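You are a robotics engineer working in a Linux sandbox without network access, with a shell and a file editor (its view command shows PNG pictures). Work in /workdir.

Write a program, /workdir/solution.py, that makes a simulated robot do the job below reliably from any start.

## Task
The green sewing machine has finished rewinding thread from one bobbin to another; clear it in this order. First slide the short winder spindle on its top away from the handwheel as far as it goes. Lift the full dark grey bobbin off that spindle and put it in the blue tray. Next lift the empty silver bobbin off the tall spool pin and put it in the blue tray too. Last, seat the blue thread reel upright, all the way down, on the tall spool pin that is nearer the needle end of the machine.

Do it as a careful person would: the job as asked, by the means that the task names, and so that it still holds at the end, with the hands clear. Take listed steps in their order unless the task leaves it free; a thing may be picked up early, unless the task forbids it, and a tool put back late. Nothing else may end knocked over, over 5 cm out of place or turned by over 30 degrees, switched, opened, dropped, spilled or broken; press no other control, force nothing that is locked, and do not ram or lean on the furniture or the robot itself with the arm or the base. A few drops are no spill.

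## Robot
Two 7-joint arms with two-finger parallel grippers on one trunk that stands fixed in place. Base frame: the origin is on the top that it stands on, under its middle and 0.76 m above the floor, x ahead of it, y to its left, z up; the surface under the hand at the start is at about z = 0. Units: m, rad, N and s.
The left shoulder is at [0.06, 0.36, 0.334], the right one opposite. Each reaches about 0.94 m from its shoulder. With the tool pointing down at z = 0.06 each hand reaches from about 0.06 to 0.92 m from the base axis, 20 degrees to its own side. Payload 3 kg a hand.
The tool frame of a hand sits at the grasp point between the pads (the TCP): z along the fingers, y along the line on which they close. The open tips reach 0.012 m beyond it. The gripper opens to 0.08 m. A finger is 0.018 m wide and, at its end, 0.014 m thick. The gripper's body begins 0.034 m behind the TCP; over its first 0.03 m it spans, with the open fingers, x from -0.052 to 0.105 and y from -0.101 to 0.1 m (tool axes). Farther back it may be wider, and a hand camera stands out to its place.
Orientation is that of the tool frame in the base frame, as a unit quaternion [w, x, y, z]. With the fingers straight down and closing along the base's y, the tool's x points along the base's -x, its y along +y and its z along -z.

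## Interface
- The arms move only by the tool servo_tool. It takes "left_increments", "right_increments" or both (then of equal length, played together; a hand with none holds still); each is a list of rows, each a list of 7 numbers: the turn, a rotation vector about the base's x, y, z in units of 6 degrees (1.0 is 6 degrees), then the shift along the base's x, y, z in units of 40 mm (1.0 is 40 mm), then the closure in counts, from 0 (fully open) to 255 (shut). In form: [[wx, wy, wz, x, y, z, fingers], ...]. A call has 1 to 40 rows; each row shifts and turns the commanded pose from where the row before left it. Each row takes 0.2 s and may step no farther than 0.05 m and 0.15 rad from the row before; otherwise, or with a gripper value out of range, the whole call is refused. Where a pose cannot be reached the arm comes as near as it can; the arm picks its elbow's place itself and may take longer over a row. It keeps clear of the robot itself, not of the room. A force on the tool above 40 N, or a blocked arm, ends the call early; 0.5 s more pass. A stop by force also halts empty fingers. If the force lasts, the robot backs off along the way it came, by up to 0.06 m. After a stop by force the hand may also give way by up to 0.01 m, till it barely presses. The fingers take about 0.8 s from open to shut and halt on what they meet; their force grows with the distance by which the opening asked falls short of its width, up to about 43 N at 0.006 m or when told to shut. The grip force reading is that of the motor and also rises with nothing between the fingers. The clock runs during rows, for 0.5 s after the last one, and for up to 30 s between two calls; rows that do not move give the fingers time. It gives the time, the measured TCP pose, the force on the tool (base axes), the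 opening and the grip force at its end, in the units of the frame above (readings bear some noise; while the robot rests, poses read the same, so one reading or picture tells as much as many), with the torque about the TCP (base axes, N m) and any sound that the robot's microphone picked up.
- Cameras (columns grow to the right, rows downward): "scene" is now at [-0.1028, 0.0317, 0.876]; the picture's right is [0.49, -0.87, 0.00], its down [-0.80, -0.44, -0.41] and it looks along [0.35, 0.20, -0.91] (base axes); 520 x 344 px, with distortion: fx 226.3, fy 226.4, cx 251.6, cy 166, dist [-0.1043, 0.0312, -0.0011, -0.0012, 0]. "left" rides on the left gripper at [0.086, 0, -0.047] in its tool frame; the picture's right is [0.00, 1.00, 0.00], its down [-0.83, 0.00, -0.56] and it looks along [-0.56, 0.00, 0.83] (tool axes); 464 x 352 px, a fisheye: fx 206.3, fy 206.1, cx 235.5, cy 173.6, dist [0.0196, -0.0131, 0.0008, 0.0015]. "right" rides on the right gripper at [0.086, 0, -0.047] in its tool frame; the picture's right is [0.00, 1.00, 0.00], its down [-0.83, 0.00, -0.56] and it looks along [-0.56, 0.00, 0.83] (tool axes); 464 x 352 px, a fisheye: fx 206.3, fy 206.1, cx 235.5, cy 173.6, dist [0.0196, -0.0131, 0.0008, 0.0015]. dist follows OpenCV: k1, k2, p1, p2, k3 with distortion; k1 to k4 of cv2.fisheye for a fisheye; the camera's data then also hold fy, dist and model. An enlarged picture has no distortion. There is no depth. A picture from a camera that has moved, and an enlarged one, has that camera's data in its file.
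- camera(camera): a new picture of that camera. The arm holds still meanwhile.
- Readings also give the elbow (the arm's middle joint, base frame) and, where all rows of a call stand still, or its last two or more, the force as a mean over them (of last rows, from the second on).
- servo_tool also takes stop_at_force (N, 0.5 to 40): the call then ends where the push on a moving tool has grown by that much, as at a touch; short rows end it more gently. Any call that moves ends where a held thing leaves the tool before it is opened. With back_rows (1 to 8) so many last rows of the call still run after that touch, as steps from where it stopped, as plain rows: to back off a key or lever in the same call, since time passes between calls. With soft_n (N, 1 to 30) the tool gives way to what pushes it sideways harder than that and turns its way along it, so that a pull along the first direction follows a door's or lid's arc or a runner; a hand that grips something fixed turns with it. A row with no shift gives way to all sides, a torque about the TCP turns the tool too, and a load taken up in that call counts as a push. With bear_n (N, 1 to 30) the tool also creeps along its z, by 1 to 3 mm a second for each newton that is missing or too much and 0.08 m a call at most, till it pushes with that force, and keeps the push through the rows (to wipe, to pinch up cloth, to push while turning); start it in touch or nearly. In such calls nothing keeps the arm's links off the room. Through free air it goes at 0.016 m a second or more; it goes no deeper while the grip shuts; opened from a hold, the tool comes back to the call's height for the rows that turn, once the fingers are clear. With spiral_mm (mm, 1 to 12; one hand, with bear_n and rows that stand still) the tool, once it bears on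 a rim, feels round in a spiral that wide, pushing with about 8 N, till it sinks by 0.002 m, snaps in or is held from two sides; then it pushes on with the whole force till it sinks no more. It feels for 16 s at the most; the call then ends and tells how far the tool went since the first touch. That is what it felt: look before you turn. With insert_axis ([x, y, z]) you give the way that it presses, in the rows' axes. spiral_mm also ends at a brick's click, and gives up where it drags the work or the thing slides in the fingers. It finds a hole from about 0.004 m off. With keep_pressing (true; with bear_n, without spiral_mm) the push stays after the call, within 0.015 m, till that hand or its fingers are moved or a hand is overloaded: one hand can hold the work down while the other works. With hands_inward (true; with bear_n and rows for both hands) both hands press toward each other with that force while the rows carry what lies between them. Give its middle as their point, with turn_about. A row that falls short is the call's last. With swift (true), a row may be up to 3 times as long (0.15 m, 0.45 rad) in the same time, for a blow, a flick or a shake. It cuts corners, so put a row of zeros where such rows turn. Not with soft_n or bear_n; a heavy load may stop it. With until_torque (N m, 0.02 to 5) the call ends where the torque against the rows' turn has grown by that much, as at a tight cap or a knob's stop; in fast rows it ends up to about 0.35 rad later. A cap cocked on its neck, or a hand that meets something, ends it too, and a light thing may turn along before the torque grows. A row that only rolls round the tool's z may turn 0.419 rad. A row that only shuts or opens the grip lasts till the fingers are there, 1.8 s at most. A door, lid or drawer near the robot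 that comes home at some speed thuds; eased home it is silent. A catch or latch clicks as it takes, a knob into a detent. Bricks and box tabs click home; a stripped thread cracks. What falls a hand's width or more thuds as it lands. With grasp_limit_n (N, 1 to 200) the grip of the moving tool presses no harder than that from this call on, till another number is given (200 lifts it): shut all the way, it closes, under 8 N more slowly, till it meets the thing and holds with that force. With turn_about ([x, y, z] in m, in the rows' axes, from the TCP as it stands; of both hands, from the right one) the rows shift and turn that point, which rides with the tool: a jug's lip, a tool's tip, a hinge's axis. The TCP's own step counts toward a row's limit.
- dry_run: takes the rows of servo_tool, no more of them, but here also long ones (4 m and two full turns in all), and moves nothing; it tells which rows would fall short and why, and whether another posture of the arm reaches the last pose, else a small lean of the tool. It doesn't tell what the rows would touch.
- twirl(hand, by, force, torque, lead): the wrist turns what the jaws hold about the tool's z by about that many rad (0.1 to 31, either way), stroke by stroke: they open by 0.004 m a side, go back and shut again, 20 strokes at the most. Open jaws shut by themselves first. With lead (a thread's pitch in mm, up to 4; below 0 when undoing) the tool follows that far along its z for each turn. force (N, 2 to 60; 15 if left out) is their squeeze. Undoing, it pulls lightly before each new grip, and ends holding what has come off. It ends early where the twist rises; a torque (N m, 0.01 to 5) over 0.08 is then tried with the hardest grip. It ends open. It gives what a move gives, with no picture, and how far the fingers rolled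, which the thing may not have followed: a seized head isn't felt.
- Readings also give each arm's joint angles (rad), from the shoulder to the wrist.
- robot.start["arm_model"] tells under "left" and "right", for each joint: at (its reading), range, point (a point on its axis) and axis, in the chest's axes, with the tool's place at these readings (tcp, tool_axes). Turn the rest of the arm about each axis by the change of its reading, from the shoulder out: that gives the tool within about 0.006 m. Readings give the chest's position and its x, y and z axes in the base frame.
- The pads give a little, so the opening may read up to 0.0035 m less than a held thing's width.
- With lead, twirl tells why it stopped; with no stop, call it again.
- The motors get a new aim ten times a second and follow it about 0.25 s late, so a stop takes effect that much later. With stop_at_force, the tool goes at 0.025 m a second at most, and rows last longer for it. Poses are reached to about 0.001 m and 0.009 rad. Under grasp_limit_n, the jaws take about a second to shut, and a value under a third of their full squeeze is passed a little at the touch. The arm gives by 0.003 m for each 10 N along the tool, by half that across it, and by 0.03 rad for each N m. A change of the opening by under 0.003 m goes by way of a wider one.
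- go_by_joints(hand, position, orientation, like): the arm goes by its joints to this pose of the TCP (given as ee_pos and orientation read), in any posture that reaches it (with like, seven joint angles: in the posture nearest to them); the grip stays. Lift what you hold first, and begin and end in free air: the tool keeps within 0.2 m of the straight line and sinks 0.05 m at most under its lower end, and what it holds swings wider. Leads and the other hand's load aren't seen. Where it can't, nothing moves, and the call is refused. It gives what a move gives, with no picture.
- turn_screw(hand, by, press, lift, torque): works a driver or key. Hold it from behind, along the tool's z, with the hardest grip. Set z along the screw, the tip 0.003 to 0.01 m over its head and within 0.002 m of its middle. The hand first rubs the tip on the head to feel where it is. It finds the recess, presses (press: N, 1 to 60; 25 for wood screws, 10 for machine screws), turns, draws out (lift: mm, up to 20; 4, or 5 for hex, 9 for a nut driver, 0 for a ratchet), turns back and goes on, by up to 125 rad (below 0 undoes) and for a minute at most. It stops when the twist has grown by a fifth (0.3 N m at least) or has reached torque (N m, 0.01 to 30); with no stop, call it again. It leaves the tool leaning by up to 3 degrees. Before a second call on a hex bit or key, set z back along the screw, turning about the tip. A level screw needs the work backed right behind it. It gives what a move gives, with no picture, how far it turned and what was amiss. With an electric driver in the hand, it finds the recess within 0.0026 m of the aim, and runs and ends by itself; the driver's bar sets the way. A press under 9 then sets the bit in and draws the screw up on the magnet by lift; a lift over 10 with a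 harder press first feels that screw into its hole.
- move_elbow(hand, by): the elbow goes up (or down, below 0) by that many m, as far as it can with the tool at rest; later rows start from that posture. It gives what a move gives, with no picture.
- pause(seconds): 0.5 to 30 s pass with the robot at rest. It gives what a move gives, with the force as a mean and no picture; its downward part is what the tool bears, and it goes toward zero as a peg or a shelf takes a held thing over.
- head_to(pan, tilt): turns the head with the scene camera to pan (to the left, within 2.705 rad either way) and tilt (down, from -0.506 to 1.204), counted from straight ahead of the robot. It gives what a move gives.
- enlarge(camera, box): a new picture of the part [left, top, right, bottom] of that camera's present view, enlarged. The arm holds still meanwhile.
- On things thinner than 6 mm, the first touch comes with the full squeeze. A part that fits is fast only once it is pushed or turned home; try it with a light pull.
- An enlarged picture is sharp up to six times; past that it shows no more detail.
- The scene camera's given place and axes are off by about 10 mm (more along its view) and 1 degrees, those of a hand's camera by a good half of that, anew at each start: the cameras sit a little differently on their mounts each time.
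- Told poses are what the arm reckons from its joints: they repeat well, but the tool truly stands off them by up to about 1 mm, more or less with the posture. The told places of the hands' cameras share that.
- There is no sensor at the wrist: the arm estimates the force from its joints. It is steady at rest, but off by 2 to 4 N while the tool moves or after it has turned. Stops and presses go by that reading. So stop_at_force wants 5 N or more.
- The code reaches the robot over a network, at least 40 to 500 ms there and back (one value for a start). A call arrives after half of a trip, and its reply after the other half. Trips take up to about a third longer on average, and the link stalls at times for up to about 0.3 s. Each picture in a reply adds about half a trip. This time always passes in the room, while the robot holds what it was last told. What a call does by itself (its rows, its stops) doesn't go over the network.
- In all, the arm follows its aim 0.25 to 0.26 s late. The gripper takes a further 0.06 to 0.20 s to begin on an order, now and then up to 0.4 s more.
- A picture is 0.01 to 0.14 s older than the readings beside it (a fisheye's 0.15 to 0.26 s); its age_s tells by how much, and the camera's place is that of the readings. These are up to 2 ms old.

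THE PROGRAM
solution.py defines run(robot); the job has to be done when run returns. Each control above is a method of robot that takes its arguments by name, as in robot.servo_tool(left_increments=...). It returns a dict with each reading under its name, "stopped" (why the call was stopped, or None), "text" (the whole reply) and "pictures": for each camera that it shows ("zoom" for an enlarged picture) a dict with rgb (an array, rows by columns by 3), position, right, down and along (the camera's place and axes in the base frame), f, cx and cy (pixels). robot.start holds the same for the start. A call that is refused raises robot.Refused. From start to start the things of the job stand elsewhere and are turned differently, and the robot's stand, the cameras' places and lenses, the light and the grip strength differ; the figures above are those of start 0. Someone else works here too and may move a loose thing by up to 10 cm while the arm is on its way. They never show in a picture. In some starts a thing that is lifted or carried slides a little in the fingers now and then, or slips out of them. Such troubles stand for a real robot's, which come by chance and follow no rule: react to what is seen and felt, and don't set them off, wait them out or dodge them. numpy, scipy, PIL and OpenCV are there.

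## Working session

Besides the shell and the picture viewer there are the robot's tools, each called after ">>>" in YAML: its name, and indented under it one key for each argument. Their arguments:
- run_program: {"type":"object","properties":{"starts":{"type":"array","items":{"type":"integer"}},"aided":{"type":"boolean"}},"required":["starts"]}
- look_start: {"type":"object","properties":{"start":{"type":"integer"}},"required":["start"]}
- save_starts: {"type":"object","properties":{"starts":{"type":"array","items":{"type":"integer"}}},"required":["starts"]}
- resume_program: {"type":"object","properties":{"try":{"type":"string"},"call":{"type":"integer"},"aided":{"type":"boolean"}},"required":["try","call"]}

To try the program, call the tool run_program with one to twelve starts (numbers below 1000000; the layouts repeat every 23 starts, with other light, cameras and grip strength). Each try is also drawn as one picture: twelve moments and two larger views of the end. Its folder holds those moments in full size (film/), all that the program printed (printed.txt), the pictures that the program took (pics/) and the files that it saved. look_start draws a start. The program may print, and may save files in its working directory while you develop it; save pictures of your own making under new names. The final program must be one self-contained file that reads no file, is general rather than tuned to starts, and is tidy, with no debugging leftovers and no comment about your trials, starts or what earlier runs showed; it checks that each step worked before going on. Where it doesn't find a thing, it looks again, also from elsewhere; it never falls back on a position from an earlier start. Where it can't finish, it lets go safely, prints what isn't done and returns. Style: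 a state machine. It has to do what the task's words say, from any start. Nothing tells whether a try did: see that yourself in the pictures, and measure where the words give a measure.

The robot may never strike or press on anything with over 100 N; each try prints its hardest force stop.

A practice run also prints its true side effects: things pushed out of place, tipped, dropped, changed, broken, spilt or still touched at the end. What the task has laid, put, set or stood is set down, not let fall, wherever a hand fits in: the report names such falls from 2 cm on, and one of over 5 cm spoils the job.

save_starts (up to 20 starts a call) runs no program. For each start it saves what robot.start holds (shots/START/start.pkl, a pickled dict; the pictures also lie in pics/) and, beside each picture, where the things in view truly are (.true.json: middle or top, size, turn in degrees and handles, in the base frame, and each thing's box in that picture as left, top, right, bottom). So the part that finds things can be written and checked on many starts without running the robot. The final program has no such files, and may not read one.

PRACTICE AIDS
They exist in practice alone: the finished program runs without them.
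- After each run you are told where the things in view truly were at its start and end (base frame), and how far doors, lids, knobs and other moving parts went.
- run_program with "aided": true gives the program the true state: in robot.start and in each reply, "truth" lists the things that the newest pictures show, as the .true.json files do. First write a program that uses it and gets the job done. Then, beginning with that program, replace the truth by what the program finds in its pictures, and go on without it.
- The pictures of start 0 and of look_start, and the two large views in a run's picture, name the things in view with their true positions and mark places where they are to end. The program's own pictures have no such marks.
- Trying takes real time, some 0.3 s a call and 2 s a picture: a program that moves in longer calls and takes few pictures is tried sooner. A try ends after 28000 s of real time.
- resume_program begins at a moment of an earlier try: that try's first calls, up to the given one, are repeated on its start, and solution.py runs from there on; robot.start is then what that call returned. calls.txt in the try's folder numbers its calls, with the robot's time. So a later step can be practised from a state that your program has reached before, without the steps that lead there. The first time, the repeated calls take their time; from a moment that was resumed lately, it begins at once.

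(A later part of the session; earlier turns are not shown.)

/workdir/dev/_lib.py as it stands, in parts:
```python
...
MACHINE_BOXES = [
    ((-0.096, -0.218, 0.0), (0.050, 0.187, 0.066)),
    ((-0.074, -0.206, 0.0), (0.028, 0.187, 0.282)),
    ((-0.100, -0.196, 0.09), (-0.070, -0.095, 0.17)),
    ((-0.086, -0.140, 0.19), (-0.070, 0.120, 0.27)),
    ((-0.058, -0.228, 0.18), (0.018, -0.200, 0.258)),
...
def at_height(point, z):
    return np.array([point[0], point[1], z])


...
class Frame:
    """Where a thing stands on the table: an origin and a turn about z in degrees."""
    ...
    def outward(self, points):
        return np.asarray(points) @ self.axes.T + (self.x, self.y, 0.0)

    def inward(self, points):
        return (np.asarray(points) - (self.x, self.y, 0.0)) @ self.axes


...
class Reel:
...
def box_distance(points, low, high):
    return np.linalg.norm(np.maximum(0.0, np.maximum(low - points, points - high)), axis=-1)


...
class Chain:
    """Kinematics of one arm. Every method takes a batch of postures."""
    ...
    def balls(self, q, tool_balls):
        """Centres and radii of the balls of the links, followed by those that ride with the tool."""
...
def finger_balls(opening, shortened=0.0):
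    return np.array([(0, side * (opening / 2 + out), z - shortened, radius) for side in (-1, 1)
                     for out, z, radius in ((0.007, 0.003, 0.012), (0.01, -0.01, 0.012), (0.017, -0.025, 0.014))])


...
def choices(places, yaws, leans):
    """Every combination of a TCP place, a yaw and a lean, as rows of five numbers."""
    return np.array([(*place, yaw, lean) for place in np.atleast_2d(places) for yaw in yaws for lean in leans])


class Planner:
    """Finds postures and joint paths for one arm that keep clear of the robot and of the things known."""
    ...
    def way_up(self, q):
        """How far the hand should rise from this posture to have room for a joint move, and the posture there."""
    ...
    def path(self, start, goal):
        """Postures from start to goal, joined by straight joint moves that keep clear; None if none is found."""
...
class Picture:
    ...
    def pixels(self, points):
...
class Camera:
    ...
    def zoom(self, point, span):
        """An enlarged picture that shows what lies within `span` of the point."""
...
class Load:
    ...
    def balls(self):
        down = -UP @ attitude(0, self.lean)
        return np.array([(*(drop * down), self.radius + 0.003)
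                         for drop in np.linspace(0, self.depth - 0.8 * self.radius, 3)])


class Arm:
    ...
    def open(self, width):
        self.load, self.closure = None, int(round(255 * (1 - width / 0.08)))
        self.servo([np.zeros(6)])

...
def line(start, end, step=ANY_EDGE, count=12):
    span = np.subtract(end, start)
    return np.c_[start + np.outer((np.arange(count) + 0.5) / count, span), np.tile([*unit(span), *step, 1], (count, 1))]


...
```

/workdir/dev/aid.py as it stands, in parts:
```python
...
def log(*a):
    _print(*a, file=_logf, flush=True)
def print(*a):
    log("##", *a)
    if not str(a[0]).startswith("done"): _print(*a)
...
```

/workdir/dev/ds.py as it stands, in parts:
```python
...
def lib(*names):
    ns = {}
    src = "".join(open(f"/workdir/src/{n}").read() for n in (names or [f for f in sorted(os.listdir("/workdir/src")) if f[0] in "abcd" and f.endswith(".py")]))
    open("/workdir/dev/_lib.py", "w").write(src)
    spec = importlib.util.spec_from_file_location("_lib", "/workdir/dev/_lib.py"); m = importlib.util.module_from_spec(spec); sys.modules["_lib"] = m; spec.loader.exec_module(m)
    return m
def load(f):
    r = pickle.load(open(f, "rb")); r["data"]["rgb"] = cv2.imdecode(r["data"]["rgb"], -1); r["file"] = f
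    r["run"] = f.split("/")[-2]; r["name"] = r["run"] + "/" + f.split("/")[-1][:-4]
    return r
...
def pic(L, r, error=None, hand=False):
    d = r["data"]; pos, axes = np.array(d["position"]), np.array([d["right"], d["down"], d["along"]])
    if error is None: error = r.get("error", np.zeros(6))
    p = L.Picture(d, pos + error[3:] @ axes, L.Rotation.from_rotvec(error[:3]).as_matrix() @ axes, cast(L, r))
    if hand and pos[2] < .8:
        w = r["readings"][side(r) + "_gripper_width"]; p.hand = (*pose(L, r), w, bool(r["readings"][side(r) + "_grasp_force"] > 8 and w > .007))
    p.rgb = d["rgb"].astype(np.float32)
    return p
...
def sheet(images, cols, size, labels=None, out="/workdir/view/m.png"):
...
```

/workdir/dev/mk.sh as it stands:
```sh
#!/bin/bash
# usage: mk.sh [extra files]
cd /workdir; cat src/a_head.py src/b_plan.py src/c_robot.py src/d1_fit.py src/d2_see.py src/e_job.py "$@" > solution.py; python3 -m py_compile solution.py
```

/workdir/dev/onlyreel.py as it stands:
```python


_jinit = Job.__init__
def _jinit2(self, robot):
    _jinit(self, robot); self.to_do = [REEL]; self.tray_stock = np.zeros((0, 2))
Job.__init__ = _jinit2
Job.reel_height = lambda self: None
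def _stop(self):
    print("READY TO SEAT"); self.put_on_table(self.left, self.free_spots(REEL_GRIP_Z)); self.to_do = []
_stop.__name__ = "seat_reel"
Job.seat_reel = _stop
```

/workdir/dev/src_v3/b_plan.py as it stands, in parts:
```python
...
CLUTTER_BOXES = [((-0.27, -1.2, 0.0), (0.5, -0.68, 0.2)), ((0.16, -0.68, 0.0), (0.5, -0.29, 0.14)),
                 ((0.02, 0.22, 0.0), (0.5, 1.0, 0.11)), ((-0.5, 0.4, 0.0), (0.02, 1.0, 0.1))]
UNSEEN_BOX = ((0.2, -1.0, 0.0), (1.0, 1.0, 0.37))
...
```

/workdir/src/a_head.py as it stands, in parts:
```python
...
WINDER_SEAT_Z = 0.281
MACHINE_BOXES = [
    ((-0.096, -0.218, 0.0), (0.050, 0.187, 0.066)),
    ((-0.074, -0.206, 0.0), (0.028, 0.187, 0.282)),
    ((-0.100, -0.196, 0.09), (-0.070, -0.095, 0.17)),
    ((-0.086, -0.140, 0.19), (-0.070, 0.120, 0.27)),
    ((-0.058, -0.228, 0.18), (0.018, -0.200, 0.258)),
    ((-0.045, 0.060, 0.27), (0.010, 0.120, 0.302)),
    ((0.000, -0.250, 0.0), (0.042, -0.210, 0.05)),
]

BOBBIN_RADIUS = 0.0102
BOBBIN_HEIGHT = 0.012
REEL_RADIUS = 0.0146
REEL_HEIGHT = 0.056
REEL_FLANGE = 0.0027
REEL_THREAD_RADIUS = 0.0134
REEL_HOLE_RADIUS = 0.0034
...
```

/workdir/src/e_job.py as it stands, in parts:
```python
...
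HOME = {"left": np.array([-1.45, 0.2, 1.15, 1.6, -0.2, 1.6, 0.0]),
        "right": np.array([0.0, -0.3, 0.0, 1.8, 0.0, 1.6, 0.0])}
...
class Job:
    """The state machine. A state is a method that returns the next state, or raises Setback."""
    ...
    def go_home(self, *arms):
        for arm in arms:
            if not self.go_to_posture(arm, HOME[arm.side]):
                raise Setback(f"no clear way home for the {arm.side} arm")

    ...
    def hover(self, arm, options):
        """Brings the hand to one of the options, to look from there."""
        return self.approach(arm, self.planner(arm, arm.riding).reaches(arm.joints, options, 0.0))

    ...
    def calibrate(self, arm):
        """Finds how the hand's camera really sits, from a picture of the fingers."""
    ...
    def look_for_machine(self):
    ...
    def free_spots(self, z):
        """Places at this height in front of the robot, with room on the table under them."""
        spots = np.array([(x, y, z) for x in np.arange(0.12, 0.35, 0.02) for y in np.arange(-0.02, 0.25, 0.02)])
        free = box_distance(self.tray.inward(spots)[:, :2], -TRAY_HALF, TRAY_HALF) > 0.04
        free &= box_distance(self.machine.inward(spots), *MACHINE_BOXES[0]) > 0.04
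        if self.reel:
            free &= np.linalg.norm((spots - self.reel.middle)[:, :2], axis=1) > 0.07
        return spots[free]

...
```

```bash
cd /workdir && python3 - <<'EOF'
import sys; sys.path.insert(0,'dev')
from ds import *
rs=[load(f) for f in sorted(glob.glob("runs/028_start5/p0*.pkl"))]
from PIL import Image
f=sorted(glob.glob("runs/028_start5/film/*"))[-1]
sheet([r['data']['rgb'] for r in rs[-2:]]+[np.array(Image.open(f).convert("RGB"))], 3, 440)
EOF
grep -n "" runs/028_start5/calls.txt | sed -n 78,86p; sed -n 1,12p runs/028_start5/log.txt | cut -c1-200
```

```text
78:78 125.6 s dry_run
79:79 126.6 s servo_tool
80:80 128.2 s servo_tool
81:81 131.2 s servo_tool
82:82 132.4 s servo_tool
83:83 133.5 s servo_tool
84:84 133.5 s camera
85:85 133.6 s camera
86:86 133.7 s camera
## [ 0.3391 -0.0203  0.0495] [0.4 1.3 0.7] [-0.06  0.09  0.06] [ 1.735  0.812 -0.478  2.004 -0.63   1.267 -0.541]
## {'name': 'thread reel', 'centre': [0.344, -0.014, 0.029], 'size': [0.029, 0.029, 0.056], 'yaw': 73.0, 'tilt': 7, 'foot_top_z': [-0.001, 0.059]}
```

View /workdir/view/m.png

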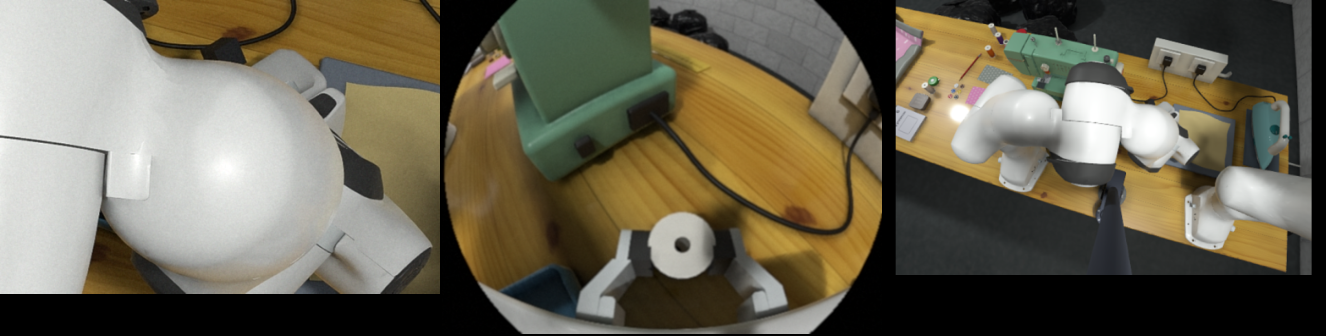

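```bash
cd /workdir && python3 - <<'EOF'
p='src/b_plan.py'; s=open(p).read()
a='''((0.02, 0.22, 0.0), (0.5, 1.0, 0.11)), ((-0.5, 0.4, 0.0), (0.02, 1.0, 0.1))]'''
assert a in s
s=s.replace(a,'''((0.02, 0.22, 0.0), (0.5, 1.0, 0.11)), ((-0.5, 0.4, 0.0), (0.02, 1.0, 0.1)),
                 ((-0.25, -0.74, 0.0), (0.07, -0.45, 0.012))]''')
open(p,'w').write(s)
EOF
cat > dev/short.py <<'EOF'


STATES_PER_STEP = 9
EOF
dev/mk.sh dev/aid.py dev/onlyreel.py dev/short.py
```

```text
(no output)
```

>>> resume_program:
  try: "026_start0"
  call: 61
  aided: true

```text
start 0: the program ran to its end; ended at 205 s after 52 calls; force stops 0; side effects: reel blue was dropped, not set down; picture: runs/029_start0/film.png
truly, at the start (base frame, m): bobbin middle [0.362, 0.179, 0.287], turned 0.0 degrees; blue bobbin tray top [0.23, 0.02, 0.003], turned 85.0 degrees; empty bobbin middle [0.39, 0.352, 0.285], turned 0.0 degrees; thread reel middle [-0.037, 0.205, 0.028], turned 20.0 degrees; green sewing machine left spool pin top [0.39, 0.352, 0.279], turned -90.0 degrees; green sewing machine carry grip middle [0.368, 0.288, 0.28], turned to -0.0 degrees (shut 0.0, open 90.0); green sewing machine handwheel middle [0.37, 0.137, 0.218], turned to -0.0 degrees (shut 0.0, open 360.0); green sewing machine tension dial middle [0.315, 0.383, 0.228], turned to 60.0 degrees (shut 0.0, open 180.0); green sewing machine stitch length slider middle [0.314, 0.229, 0.223], slid to 0.022 (shut 0.0, open 0.033)
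truly, at the end (base frame, m): bobbin middle [0.362, 0.179, 0.287], turned 0.0 degrees; blue bobbin tray top [0.23, 0.02, 0.003], turned 85.0 degrees; empty bobbin middle [0.39, 0.352, 0.285], turned 0.0 degrees; thread reel middle [-0.079, 0.215, 0.013], turned -133.0 degrees; green sewing machine left spool pin top [0.39, 0.352, 0.279], turned -90.0 degrees; green sewing machine presser foot lever middle [0.433, 0.442, 0.151], turned to 70.0 degrees (shut 0.0, open 70.0); lid middle [0.565, 0.64, 0.069], turned -90.0 degrees; green sewing machine tension dial middle [0.315, 0.383, 0.228], turned to 60.0 degrees (shut 0.0, open 180.0); green sewing machine carry grip middle [0.368, 0.288, 0.28], turned to -0.0 degrees (shut 0.0, open 90.0); thread cone middle [0.485, 0.67, 0.048], turned 0.0 degrees; button jar middle [0.565, 0.64, 0.037], turned -90.0 degrees
truly, parts that move: green sewing machine carry grip turns from 0 (shut) to 90 (open) degrees: -0 at the start, -0 to -0 on the way, -0 at the end; green sewing machine handwheel turns from 0 (shut) to 360 (open) degrees: -0 at the start, -0 to -0 on the way, -0 at the end; green sewing machine tension dial turns from 0 (shut) to 180 (open) degrees: 60 at the start, 60 to 60 on the way, 60 at the end; green sewing machine stitch length slider slides from 0 (shut) to 33 (open) mm: 22 at the start, 22 to 22 on the way, 22 at the end; green sewing machine presser foot lever turns from 0 (shut) to 70 (open) degrees: 70 at the start, 70 to 70 on the way, 70 at the end; green sewing machine stitch dial turns from 0 (shut) to 250 (open) degrees: 0 at the start, 0 to 0 on the way, 0 at the end; green sewing machine reverse lever slides from 0 (shut) to 12 (open) mm: -0 at the start, -0 to -0 on the way, -0 at the end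; green sewing machine bobbin cover slides from 0 (shut) to 27 (open) mm: 0 at the start, 0 to 0 on the way, 0 at the end
take_reel: no clear way to the reel
take_reel: no clear way to the reel
not done: seat the thread reel on its spool pin
```

```bash
cd /workdir && grep -v "find_\|mount_err" runs/029_start0/log.txt | cut -c1-420
```

```text
[112.5] call 0 survey w0.0301/0.0109
  [126.0] approach left [0.383  0.3069 0.46  ] yaw 0 lean 34.0 room 0.076 [-0.9  -0.52  0.81  2.04  0.24  2.06 -0.23]
  [131.6] approach left [0.4099 0.3383 0.44  ] yaw -0 lean 34.0 room 0.085 [-0.88 -0.38  0.79  2.03  0.16  1.98 -0.19]
[134.2] call 19 take_reel w0.0307/0.0109
    NO PATH right [-0.01 -0.3   0.01  1.8   0.    1.6  -0.  ] [ 1.65  0.69  0.    1.74 -2.65 -0.5   2.  ]
  [134.2] approach right None
  [134.2] approach left None
    NO PATH right [-0.01 -0.3   0.01  1.8   0.    1.6  -0.  ] [ 2.69  0.65 -0.76  2.24  0.34  0.3   0.92]
    NO PATH right [-0.01 -0.3   0.01  1.8   0.    1.6  -0.  ] [ 2.72  0.75 -0.9   2.07  0.88  0.76  0.43]
  [134.2] approach right None
    NO PATH left [-1.38  0.18  1.07  1.59 -0.18  1.6  -0.02] [ 0.73  0.12  1.5   2.86 -0.19  0.9   0.12]
    NO PATH left [-1.38  0.18  1.07  1.59 -0.18  1.6  -0.02] [ 0.58  0.82  1.43  2.8  -0.89  1.27  0.67]
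    NO PATH left [-1.38  0.18  1.07  1.59 -0.18  1.6  -0.02] [ 1.3  -0.    0.99  2.87 -0.02  0.88 -0.01]
  [134.2] approach left None
## take_reel: no clear way to the reel
[134.2] call 21 regroup w0.0307/0.0109
[134.2] call 21 survey w0.0307/0.0109
  [163.5] approach left [0.3833 0.3068 0.46  ] yaw 0 lean 34.0 room 0.105 [-0.91 -0.52  0.81  2.04  0.24  2.06 -0.23]
  [166.7] approach left [0.4098 0.3386 0.44  ] yaw 0 lean 34.0 room 0.085 [-0.89 -0.39  0.79  2.03  0.17  1.98 -0.19]
[170.0] call 34 take_reel w0.0307/0.0109
    NO PATH right [-0.01 -0.3   0.01  1.8   0.    1.6  -0.  ] [ 2.75  0.69 -0.92  2.22  1.49  0.64 -1.68]
  [170.0] approach right None
  [170.0] approach left None
    NO PATH right [-0.01 -0.3   0.01  1.8   0.    1.6  -0.  ] [ 2.67  0.63 -0.75  2.24  0.3   0.3  -2.19]
  [170.0] approach right None
    NO PATH left [-1.4   0.18  1.08  1.6  -0.18  1.6  -0.01] [ 0.58  0.81  1.43  2.8  -0.88  1.26  0.66]
    NO PATH left [-1.4   0.18  1.08  1.6  -0.18  1.6  -0.01] [ 0.67  0.3   1.49  2.85 -0.43  0.95  0.3 ]
    NO PATH left [-1.4   0.18  1.08  1.6  -0.18  1.6  -0.01] [ 1.2  -0.    1.09  2.87 -0.02  0.88 -0.01]
  [170.0] approach left None
## take_reel: no clear way to the reel
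[170.0] call 36 regroup w0.0307/0.0109
[170.0] call 36 survey w0.0307/0.0109
  [196.6] approach left [0.3836 0.3074 0.46  ] yaw 0 lean 34.0 room 0.105 [-0.91 -0.52  0.81  2.04  0.24  2.06 -0.23]
  [199.9] approach left [0.41   0.3387 0.44  ] yaw -0 lean 34.0 room 0.085 [-0.89 -0.39  0.79  2.03  0.16  1.98 -0.2 ]
[202.6] call 49 give_up w0.0307/0.0109
[202.6] call 49 withdraw w0.0307/0.0109
## not done: seat the thread reel on its spool pin
```

```bash
cd /workdir && cat dev/truth.py | head -20; python3 - <<'EOF'
import json, glob, numpy as np
rows=[]
for n in range(23):
    got={}
    for f in glob.glob(f"shots/{n}/pics/*.true.json"):
        d=json.load(open(f)); th=d if isinstance(d,list) else d.get("things",d)
        for t in th:
            if t["name"]=="thread reel" and t["centre"][0]<.47 and t["centre"][1]<.5: got["reel"]=t["centre"][:2]
            if "left spool pin" in t["name"]: got["pin"]=t.get("top",t.get("centre"))[:2]
    rows.append((n,got.get("pin"),got.get("reel"))); print(rows[-1])
json.dump(rows,open("dev/layouts.json","w"))
EOF
```

```text
import json,pickle,glob,numpy as np,sys
def truth(s):
    d={}
    for c in ('scene','left','right'):
        for t in json.load(open(f'/workdir/shots/{s}/pics/000_{c}.true.json'))['things']:
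            d.setdefault(t['name'],t)
    return d
if __name__=='__main__':
  for s in range(23):
    d=truth(s); st=pickle.load(open(f'shots/{s}/start.pkl','rb'))
    print('--',s,st['left_ee_pos'],st['right_ee_pos'],st['head pan, tilt'],st['chest position'],st['pictures']['scene']['position'])
    for k,t in d.items():
        print('   ',k.replace('green sewing machine','gsm'),t.get('centre',t.get('top')),t.get('size',''),t.get('yaw',''),t.get('axis',''),t.get('now',''))
(0, [0.39, 0.352], [-0.037, 0.205])
(1, [0.39, 0.352], [0.312, 0.087])
(2, [0.39, 0.302], [0.243, 0.238])
(3, [0.34, 0.402], [0.017, 0.162])
(4, [0.39, 0.352], [0.356, 0.073])
(5, [0.39, 0.302], [0.252, 0.097])
(6, [0.39, 0.302], [0.191, 0.078])
(7, [0.39, 0.402], [0.203, 0.194])
(8, [0.39, 0.302], [0.086, 0.093])
(9, [0.39, 0.452], [0.044, 0.129])
(10, [0.39, 0.302], [0.251, 0.105])
(11, [0.34, 0.402], [0.039, 0.188])
(12, [0.39, 0.352], [0.112, 0.205])
(13, [0.39, 0.352], [0.108, 0.072])
(14, [0.39, 0.302], [0.207, 0.231])
(15, [0.39, 0.352], [0.16, 0.197])
(16, [0.39, 0.402], [0.038, 0.176])
(17, [0.34, 0.402], [0.061, 0.221])
(18, [0.39, 0.402], [0.066, 0.202])
(19, [0.34, 0.402], [0.28, 0.107])
(20, [0.39, 0.352], [0.151, 0.25])
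(21, [0.34, 0.402], [0.064, 0.063])
(22, [0.39, 0.352], [0.137, 0.172])
```

```bash
cd /workdir && cat > dev/t_moved.py <<'EOF'
"""planning for moved reels: t_moved.py SEED SECONDS [lying]"""
import sys, time, json; sys.path.insert(0,'dev')
from ds import *
import types
src = "".join(open(f"/workdir/src/{n}").read() for n in sorted(os.listdir("/workdir/src")) if n.endswith(".py"))
L = types.ModuleType("L"); sys.modules["L"] = L; exec(src, L.__dict__)
start = pickle.load(open("shots/0/start.pkl", "rb"))
chains = {s: L.Chain(start, s) for s in ("left", "right")}
layouts = json.load(open("dev/layouts.json"))
rng = np.random.default_rng(int(sys.argv[1])); t0 = time.time()
def planner(side, balls, reel=None):
    o = "right" if side == "left" else "left"
    c, r = chains[o].balls(L.HOME[o][None], np.vstack([L.HAND_BALLS, L.finger_balls(0.08)]))
    return L.Planner(chains[side], balls, chains[o], (c[0], r), machine, tray, reel)
def attempt(reel):
    def reaches(side, leans): return planner(side, L.finger_balls(.0462)).reaches(L.HOME[side], L.choices(L.at_height(reel.middle, .044), L.ALL_YAWS, leans), .065, yaw_play=5)
    def approach(side, rs, tries):
        tried = []
        for r in rs:
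            if len(tried) == tries: break
            if r.room < L.LEAST_ROOM or any(np.abs(r.entry - o).max() < .5 for o in tried): continue
            tried.append(r.entry); p = planner(side, L.finger_balls(.03), reel)
            if p.path(p.way_up(L.HOME[side])[1], p.way_up(r.entry)[1]): return r
    rs = reaches("left", L.SEATING_LEANS)
    if rs and rs[0].room > .014 and approach("left", rs, 2): return "direct"
    plans = [(s, reaches(s, L.FETCHING_LEANS)) for s in chains]
    for s, rs in sorted(plans, key=lambda p: -p[1][0].room if p[1] else 0):
        if approach(s, rs, 3): return "fetch"
    return "no path" if any(rs and rs[0].room > L.LEAST_ROOM for _, rs in plans) else "no reach"
import collections; count = collections.Counter()
while time.time() - t0 < float(sys.argv[2]):
    n, pin, at = layouts[rng.integers(23)]
    machine, tray = L.Frame(*pin, 0), L.Frame(pin[0] - .16, pin[1] - .332, -5)
    a = rng.uniform(0, 6.283); p = np.r_[at + rng.uniform(.04, .1) * np.array([np.cos(a), np.sin(a)]), 0]; loc = machine.inward(p); m = .025
    if (L.box_distance(loc, *L.MACHINE_BOXES[0]) < m or L.box_distance(tray.inward(p)[:2], -L.TRAY_HALF, L.TRAY_HALF) < m or loc[0] < -.47
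        or np.hypot(*p[:2]) < .056 + m or np.hypot(p[0] - .06, p[1] - .36) < .09 + m or L.box_distance(p - (.06, .36, 0), (-.155, -.096, 0), (.03, .096, .02)) < m): continue
    reel = L.Reel(L.at_height(p, .028), L.UP); res = [attempt(reel)]
    while res[-1].startswith("no") and len(res) < 3: res.append(attempt(reel))
    count[res[-1] if res[-1].startswith("no") else res[-1] + "/" + str(len(res))] += 1
    if res[0].startswith("no"): print(n, pin, np.round(p[:2], 3), np.round(loc[:2], 3), res, flush=True)
print(count)
EOF
(OPENBLAS_NUM_THREADS=1 python3 dev/t_moved.py 1 480 > dev/o0 2>&1 & OPENBLAS_NUM_THREADS=1 python3 dev/t_moved.py 2 480 > dev/o1 2>&1; wait); cat dev/o0 dev/o1
```

```text
14 [0.39, 0.302] [0.201 0.321] [-0.189  0.019] ['no reach', 'no reach', 'no reach']
7 [0.39, 0.402] [0.233 0.289] [-0.157 -0.113] ['no reach', 'no reach', 'no reach']
2 [0.39, 0.302] [0.214 0.273] [-0.176 -0.029] ['no reach', 'no reach', 'no reach']
1 [0.39, 0.352] [0.376 0.101] [-0.014 -0.251] ['no reach', 'no reach', 'no reach']
Counter({'direct/1': 45, 'fetch/1': 30, 'no reach': 4})
2 [0.39, 0.302] [0.216 0.33 ] [-0.174  0.028] ['no reach', 'no reach', 'no reach']
20 [0.39, 0.352] [0.155 0.294] [-0.235 -0.058] ['no reach', 'no reach', 'no reach']
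14 [0.39, 0.302] [0.176 0.315] [-0.214  0.013] ['no reach', 'no reach', 'no reach']
Counter({'direct/1': 42, 'fetch/1': 36, 'no reach': 3})
```

```bash
cd /workdir && cat > dev/probe3.py <<'EOF'


def run(robot):
    job = Job(robot)
    job.go_home(job.right, job.left)
    job.look_for_machine()
    job.go_home(job.left)
    arm = job.right
    m = job.machine
    print(m)
    for place, yaw, lean in (((-0.2, -0.12, 0.2), 10, -25), ((-0.19, -0.16, 0.14), 30, -35), ((-0.2, -0.2, 0.3), 35, -15)):
        if job.hover(arm, choices(m.outward(place), [yaw - 8, yaw, yaw + 8], [lean - 5, lean, lean + 5])):
            job.calibrate(arm)
            arm.open(0.08)
            arm.camera.zoom(m.outward((-0.05, 0, 0.15)), 0.2)
EOF
dev/mk.sh dev/aid.py dev/probe3.py
```

```text
(no output)
```

>>> run_program:
  starts: [8]
  aided: true

```text
start 8: the program ran to its end; ended at 53 s after 32 calls; force stops 0; side effects: none; picture: runs/030_start8/film.png
truly, at the start (base frame, m): bobbin middle [0.362, 0.129, 0.287], turned 0.0 degrees; blue bobbin tray top [0.23, -0.03, 0.003], turned 85.0 degrees; empty bobbin middle [0.39, 0.302, 0.285], turned 0.0 degrees; thread reel middle [0.086, 0.093, 0.028], turned -35.0 degrees; green sewing machine left spool pin top [0.39, 0.302, 0.279], turned -90.0 degrees; green sewing machine carry grip middle [0.368, 0.238, 0.28], turned to -0.0 degrees (shut 0.0, open 90.0); green sewing machine tension dial middle [0.315, 0.333, 0.228], turned to 60.0 degrees (shut 0.0, open 180.0); green sewing machine handwheel middle [0.37, 0.087, 0.218], turned to -0.0 degrees (shut 0.0, open 360.0); green sewing machine stitch length slider middle [0.314, 0.179, 0.223], slid to 0.022 (shut 0.0, open 0.033)
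truly, at the end (base frame, m): green sewing machine bobbin winder middle [0.362, 0.129, 0.278], slid to 0.011 (shut 0.0, open 0.011); bobbin middle [0.362, 0.129, 0.287], turned 0.0 degrees; blue bobbin tray top [0.23, -0.03, 0.003], turned 85.0 degrees; empty bobbin middle [0.39, 0.302, 0.285], turned 0.0 degrees; thread reel middle [0.086, 0.093, 0.028], turned -35.0 degrees; green sewing machine left spool pin top [0.39, 0.302, 0.279], turned -90.0 degrees; green sewing machine stitch length slider middle [0.314, 0.179, 0.223], slid to 0.022 (shut 0.0, open 0.033); green sewing machine winder shaft middle [0.362, 0.129, 0.283], turned to 0.0 degrees (shut 0.0, open 360.0); green sewing machine handwheel middle [0.37, 0.087, 0.218], turned to -0.0 degrees (shut 0.0, open 360.0); green sewing machine stitch dial middle [0.31, 0.174, 0.135], turned to 0.0 degrees (shut 0.0, open 250.0); green sewing machine carry grip middle [0.368, 0.238, 0.28], turned to -0.0 degrees (shut 0.0, open 90.0); green sewing machine reverse lever middle [0.309, 0.118, 0.102], slid to -0.0 (shut 0.0, open 0.012); green sewing machine tension dial middle [0.315, 0.333, 0.228], turned to 60.0 degrees (shut 0.0, open 180.0); green sewing machine middle [0.367, 0.286, 0.172], turned -90.0 degrees; green sewing machine run button middle [0.318, 0.333, 0.203], slid to -0.0 (shut 0.0, open 0.003); green sewing machine power switch middle [0.337, 0.086, 0.032], slid to 0.0 (shut 0.0, open 0.008)
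truly, parts that move: green sewing machine carry grip turns from 0 (shut) to 90 (open) degrees: -0 at the start, -0 to -0 on the way, -0 at the end; green sewing machine tension dial turns from 0 (shut) to 180 (open) degrees: 60 at the start, 60 to 60 on the way, 60 at the end; green sewing machine handwheel turns from 0 (shut) to 360 (open) degrees: -0 at the start, -0 to -0 on the way, -0 at the end; green sewing machine stitch length slider slides from 0 (shut) to 33 (open) mm: 22 at the start, 22 to 22 on the way, 22 at the end; green sewing machine presser foot slides from 0 (shut) to 7 (open) mm: 7 at the start, 7 to 7 on the way, 7 at the end; green sewing machine stitch dial turns from 0 (shut) to 250 (open) degrees: 0 at the start, 0 to 0 on the way, 0 at the end; green sewing machine reverse lever slides from 0 (shut) to 12 (open) mm: -0 at the start, -0 to -0 on the way, -0 at the end; green sewing machine bobbin cover slides from 0 (shut) to 27 (open) mm: 0 at the start, 0 to 0 on the way, 0 at the end
Frame(x=np.float64(0.3891625007747833), y=np.float64(0.30106861450253486), yaw=np.float64(-0.06783464308987089))
```

```bash
cd /workdir && grep approach runs/030_start8/log.txt | cut -c1-120; cat > dev/v5.py <<'EOF'
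import sys; sys.path.insert(0,'dev')
from ds import *
L = lib()
m = L.Frame(.39,.302,0)
ims=[]
for f in sorted(glob.glob("runs/030_start8/p*_run.pkl"))[:2]:
    r=load(f); p=pic(L,r); k=2
    im=cv2.resize(r["data"]["rgb"],None,fx=k,fy=k,interpolation=cv2.INTER_CUBIC)
    def seg(a,b,c):
        u=(p.pixels(m.outward([a,b]))+.5)*k; cv2.line(im,tuple(int(x) for x in u[0]),tuple(int(x) for x in u[1]),c,1,cv2.LINE_AA)
    X=-0.069
    for y in np.arange(-.2,.21,.05):
        seg((X,y,.06),(X,y,.28),(255,0,0)); u=p.pixels(m.outward((X,y,.28)))*k; cv2.putText(im,f"{y:.2f}",(int(u[0])-15,int(u[1])-4),0,.45,(255,255,0),1)
    for z in (.1,.15,.2,.25):
        seg((X,-.2,z),(X,.2,z),(255,0,0)); u=p.pixels(m.outward((X,.15,z)))*k; cv2.putText(im,f"{z:.2f}",(int(u[0])-40,int(u[1])),0,.45,(255,255,0),1)
    ims.append(im)
sheet(ims,2,700)
EOF
python3 dev/v5.py
```

```text
  [15.5] approach left [0.3965 0.2717 0.46  ] yaw 0 lean 34.0 room 0.076 [-0.9  -0.47  0.88  1.99  0.29  2.07 -0.13]
  [33.9] approach right [0.189  0.1813 0.2   ] yaw 18 lean -30.0 room 0.015 [ 1.37  0.16  0.04  2.29 -0.88  0.62  1.8 ]
  [44.7] approach right [0.199  0.1413 0.14  ] yaw 38 lean -30.0 room 0.043 [ 2.23  0.34 -0.97  2.49 -0.9   0.06  1.57]
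  [50.7] approach right [0.1889 0.1013 0.3   ] yaw 27 lean -20.0 room 0.062 [ 2.14 -0.34 -0.76  2.48 -0.72  0.83  1.39]
```

View /workdir/view/m.png

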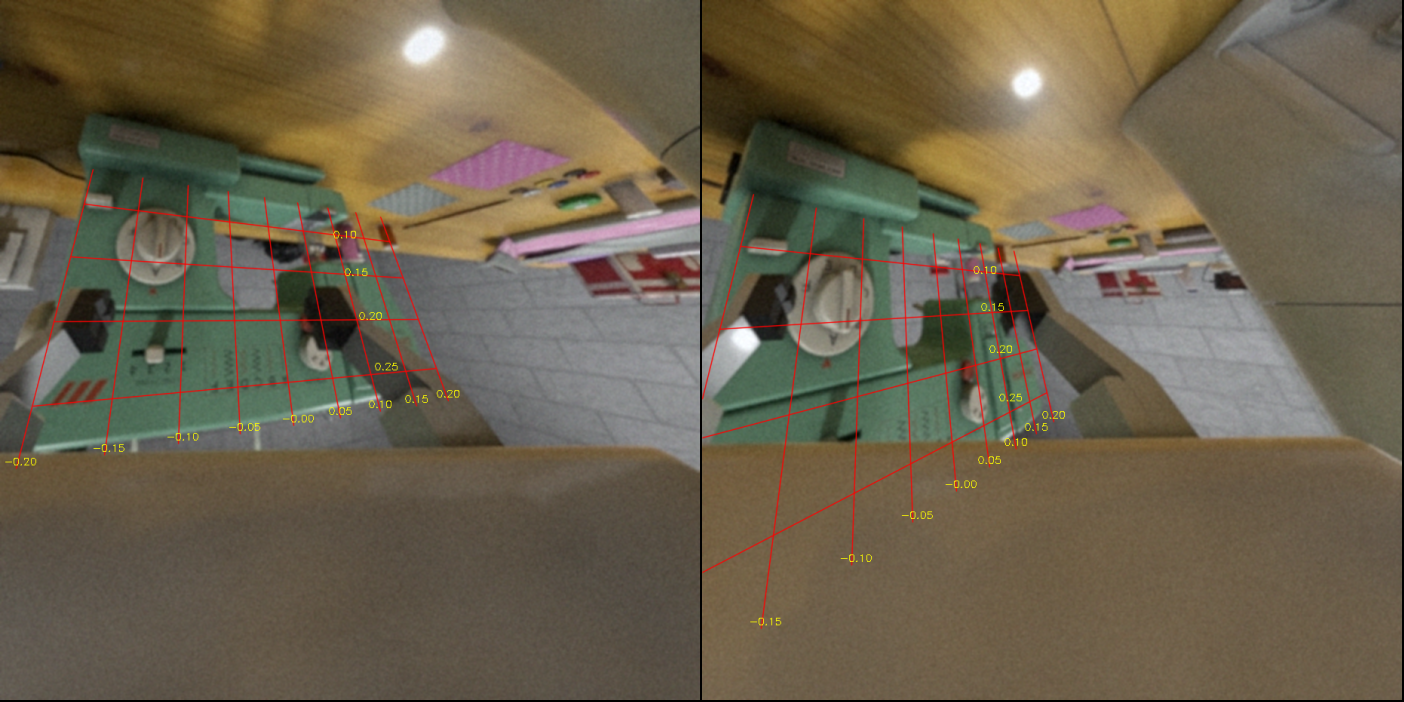

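```bash
cd /workdir && cat > dev/v5.py <<'EOF'
import sys; sys.path.insert(0,'dev')
from ds import *
L = lib()
m = L.Frame(.39,.302,0)
ims=[]
boxes=[((-0.096,-0.218,0),(0.05,-0.045,0.066)), ((-0.076,-0.045,0),(0.03,0.125,0.022)), ((-0.06,-0.07,0.058),(0.02,0.16,0.102))]
for f in sorted(glob.glob("runs/030_start8/p*_run.pkl"))[::2]:
    r=load(f); p=pic(L,r); k=4
    im=cv2.resize(r["data"]["rgb"],None,fx=k,fy=k,interpolation=cv2.INTER_CUBIC)
    im=np.clip(im*1.5,0,255).astype(np.uint8)
    def seg(a,b,c):
        u=(p.pixels(m.outward([a,b]))+.5)*k; cv2.line(im,tuple(int(x) for x in u[0]),tuple(int(x) for x in u[1]),c,1,cv2.LINE_AA)
    for (lo,hi),c in zip(boxes,((255,0,0),(255,255,0),(0,0,255))):
        x=lo[0]; cs=[(x,lo[1],lo[2]),(x,hi[1],lo[2]),(x,hi[1],hi[2]),(x,lo[1],hi[2])]
        for a,b in zip(cs,cs[1:]+cs[:1]): seg(a,b,c)
    u=(p.pixels(m.outward((-.07,0.03,.05)))*k).astype(int)
    x0,y0=max(u[0]-330,0),max(u[1]-170,0)
    ims.append(im[y0:y0+340,x0:x0+660])
sheet(ims,2,660)
EOF
python3 dev/v5.py
```

```text
(no output)
```

View /workdir/view/m.png

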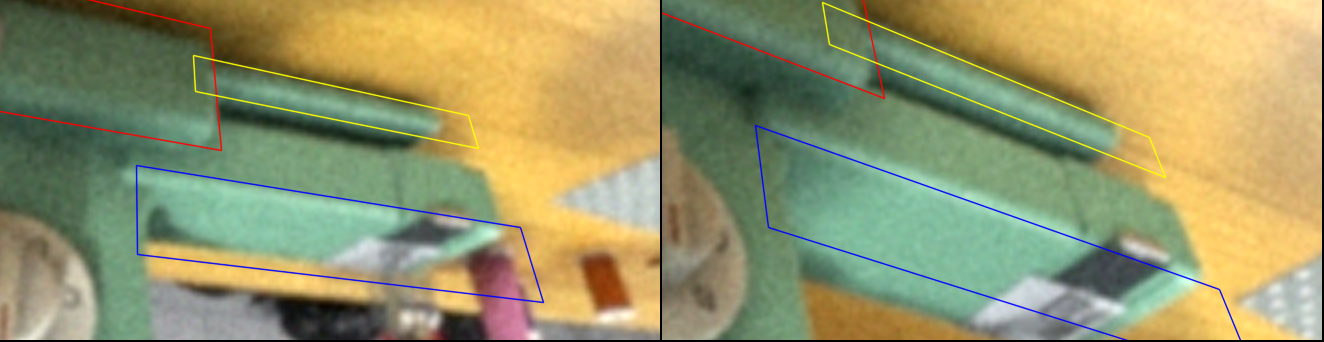

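```bash
cd /workdir && python3 - <<'EOF'
p='src/a_head.py'; s=open(p).read()
a=s.index('MACHINE_BOXES = ['); b=s.index('BOBBIN_RADIUS')
s=s[:a]+'''MACHINE_BOXES = [
    ((-0.096, -0.218, 0.000), (0.050, -0.045, 0.066)),  # base
    ((-0.078, -0.045, 0.000), (0.032, 0.110, 0.024)),  # foot plate
    ((-0.063, -0.070, 0.000), (0.030, 0.160, 0.068)),  # free arm
    ((-0.074, -0.206, 0.000), (0.028, -0.058, 0.282)),  # pillar
    ((-0.074, -0.060, 0.185), (0.028, 0.187, 0.282)),  # upper arm
    ((-0.074, -0.008, 0.140), (0.028, 0.187, 0.200)),  # head
    ((-0.055, 0.050, 0.060), (0.060, 0.140, 0.160)),  # needle and presser foot
    ((-0.100, -0.196, 0.090), (-0.070, -0.095, 0.170)),  # lower controls
    ((-0.086, -0.140, 0.190), (-0.070, 0.120, 0.270)),  # upper controls
    ((-0.058, -0.228, 0.180), (0.018, -0.200, 0.258)),  # handwheel
    ((-0.045, 0.060, 0.270), (0.010, 0.120, 0.302)),  # thread guides
    ((0.000, -0.250, 0.000), (0.042, -0.210, 0.050)),  # plug
]

'''+s[b:]
open(p,'w').write(s)
p='src/e_job.py'; s=open(p).read()
a='''        free &= box_distance(self.machine.inward(spots), *MACHINE_BOXES[0]) > 0.04
'''
assert a in s
s=s.replace(a,'''        for box in MACHINE_BOXES:
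            free &= box_distance(self.machine.inward(spots), *box) > 0.04
''')
open(p,'w').write(s)
EOF
cat > dev/t_spots.py <<'EOF'
import sys, time; sys.path.insert(0,'dev')
from ds import *
import types
src = "".join(open(f"/workdir/src/{n}").read() for n in sorted(os.listdir("/workdir/src")) if n.endswith(".py"))
L = types.ModuleType("L"); sys.modules["L"] = L; exec(src, L.__dict__)
start = pickle.load(open("shots/0/start.pkl", "rb"))
chains = {s: L.Chain(start, s) for s in ("left", "right")}
def planner(side, balls, reel=None):
    o = "right" if side == "left" else "left"
    c, r = chains[o].balls(L.HOME[o][None], np.vstack([L.HAND_BALLS, L.finger_balls(0.08)]))
    return L.Planner(chains[side], balls, chains[o], (c[0], r), machine, tray, reel)
for pin, at in [((.39,.302),(.201,.321)),((.39,.402),(.233,.289)),((.39,.302),(.214,.273)),((.39,.352),(.376,.101)),((.39,.302),(.216,.33)),((.39,.352),(.155,.294)),((.39,.302),(.176,.315)),((.39,.302),(.243,.238)),((.39,.302),(.26,.3))]:
    machine, tray = L.Frame(*pin, 0), L.Frame(pin[0] - .16, pin[1] - .332, -5)
    reel = L.Reel(L.at_height(at, .028), L.UP); out=[]
    for side in chains:
        t=time.time()
        rs = planner(side, L.finger_balls(.0462)).reaches(L.HOME[side], L.choices(L.at_height(at, .044), L.ALL_YAWS, L.FETCHING_LEANS), float(sys.argv[1]), yaw_play=5)
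        if rs:
            r = rs[0]; p = planner(side, L.finger_balls(.03), reel)
            out.append(f"{side} room {r.room:.3f} yaw {r.yaw:.0f} lean {r.lean:.0f} path {r.room > 0 and bool(p.path(p.way_up(L.HOME[side])[1], p.way_up(r.entry)[1]))} {time.time()-t:.0f}s")
    print(pin, at, out, flush=True)
EOF
(OPENBLAS_NUM_THREADS=1 python3 dev/t_spots.py .065 > dev/o0 2>&1 & OPENBLAS_NUM_THREADS=1 python3 dev/t_spots.py .03 > dev/o1 2>&1; wait); cat dev/o0; echo; cat dev/o1
```

```text
(0.39, 0.302) (0.201, 0.321) ['left room -0.006 yaw -87 lean 60 path False 4s', 'right room 0.003 yaw 134 lean -15 path True 7s']
(0.39, 0.402) (0.233, 0.289) ['left room -0.008 yaw -121 lean 70 path False 3s', 'right room -0.007 yaw 31 lean 0 path False 3s']
(0.39, 0.302) (0.214, 0.273) ['left room 0.001 yaw -114 lean 70 path True 5s', 'right room -0.006 yaw 40 lean 15 path False 3s']
(0.39, 0.352) (0.376, 0.101) ['left room 0.003 yaw -122 lean 60 path True 4s', 'right room -0.011 yaw -23 lean 45 path False 3s']
(0.39, 0.302) (0.216, 0.33) ['left room -0.008 yaw -88 lean 60 path False 2s', 'right room -0.008 yaw 141 lean -15 path False 3s']
(0.39, 0.352) (0.155, 0.294) ['left room -0.004 yaw -65 lean 60 path False 2s', 'right room -0.004 yaw -65 lean 60 path False 3s']
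(0.39, 0.302) (0.176, 0.315) ['left room -0.004 yaw -72 lean 60 path False 3s', 'right room -0.003 yaw -71 lean 60 path False 3s']
(0.39, 0.302) (0.243, 0.238) ['left room 0.003 yaw -138 lean 70 path True 5s', 'right room 0.017 yaw 17 lean -15 path True 6s']
(0.39, 0.302) (0.26, 0.3) ['right room -0.010 yaw 34 lean -15 path False 2s']

(0.39, 0.302) (0.201, 0.321) ['left room -0.005 yaw -87 lean 60 path False 3s', 'right room 0.003 yaw 134 lean -15 path False 8s']
(0.39, 0.402) (0.233, 0.289) ['left room -0.008 yaw -121 lean 70 path False 3s', 'right room -0.006 yaw 30 lean 0 path False 2s']
(0.39, 0.302) (0.214, 0.273) ['left room 0.002 yaw -114 lean 70 path True 4s', 'right room -0.005 yaw 41 lean 15 path False 2s']
(0.39, 0.352) (0.376, 0.101) ['left room 0.003 yaw -122 lean 60 path True 3s', 'right room -0.004 yaw 76 lean -15 path False 3s']
(0.39, 0.302) (0.216, 0.33) ['left room -0.008 yaw -88 lean 60 path False 1s', 'right room -0.004 yaw -84 lean 45 path False 3s']
(0.39, 0.352) (0.155, 0.294) ['left room -0.004 yaw -65 lean 60 path False 2s', 'right room -0.004 yaw -65 lean 60 path False 2s']
(0.39, 0.302) (0.176, 0.315) ['left room -0.004 yaw -71 lean 60 path False 2s', 'right room -0.004 yaw -71 lean 60 path False 2s']
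(0.39, 0.302) (0.243, 0.238) ['left room 0.007 yaw -138 lean 60 path True 4s', 'right room 0.018 yaw 16 lean -15 path True 8s']
(0.39, 0.302) (0.26, 0.3) ['right room -0.004 yaw 13 lean 0 path False 2s']
```

```bash
cd /workdir && python3 - <<'EOF'
import glob, re, json, numpy as np
lay={n:(p,r) for n,p,r in json.load(open("dev/layouts.json"))}
tot=0
for d in sorted(glob.glob("runs/0[12]*_start*")):
    try: L=open(d+"/log.txt").read()
    except: continue
    if "INJECT" in L or "take_reel" not in L: continue
    n=int(d.split("start")[1])%23; pin,at=lay[n]; tot+=1
    pts=[]; prev=np.array(at); out=[]
    for l in L.splitlines():
        if "move_reel" in l and "call" in l: prev=None
        m=re.search(r"find_reel -> \[ *([-\d.]+) +([-\d.]+)",l)
        if m:
            p=np.array([float(m[1]),float(m[2])])
            if prev is not None and np.linalg.norm(p-prev)>.032: out.append(f"{np.round(prev,3)}->{np.round(p,3)} d={np.linalg.norm(p-prev):.3f} machine {np.round(p-pin,3)}")
            prev=p
    if out: print(d[5:], *out)
print(tot)
EOF
```

```text
019_start1 [0.341 0.022]->[0.34  0.089] d=0.067 machine [-0.05  -0.263]
020_start23 [-0.025  0.2  ]->[0.377 0.117] d=0.411 machine [-0.013 -0.235] [0.377 0.117]->[-0.037  0.206] d=0.423 machine [-0.427 -0.146] [0.34  0.044]->[ 0.325 -0.043] d=0.089 machine [-0.065 -0.395]
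020_start25 [ 0.317 -0.022]->[ 0.354 -0.112] d=0.097 machine [-0.036 -0.414]
020_start26 [0.018 0.172]->[0.329 0.169] d=0.311 machine [-0.011 -0.233] [0.329 0.169]->[0.014 0.163] d=0.315 machine [-0.326 -0.239]
021_start3 [0.282 0.04 ]->[0.284 0.127] d=0.087 machine [-0.056 -0.275]
027_start5 [0.252 0.097]->[0.212 0.107] d=0.041 machine [-0.178 -0.195] [ 0.346 -0.02 ]->[ 0.339 -0.09 ] d=0.070 machine [-0.051 -0.392]
029_start0 [-0.037  0.205]->[-0.082  0.194] d=0.047 machine [-0.472 -0.158]
31
```

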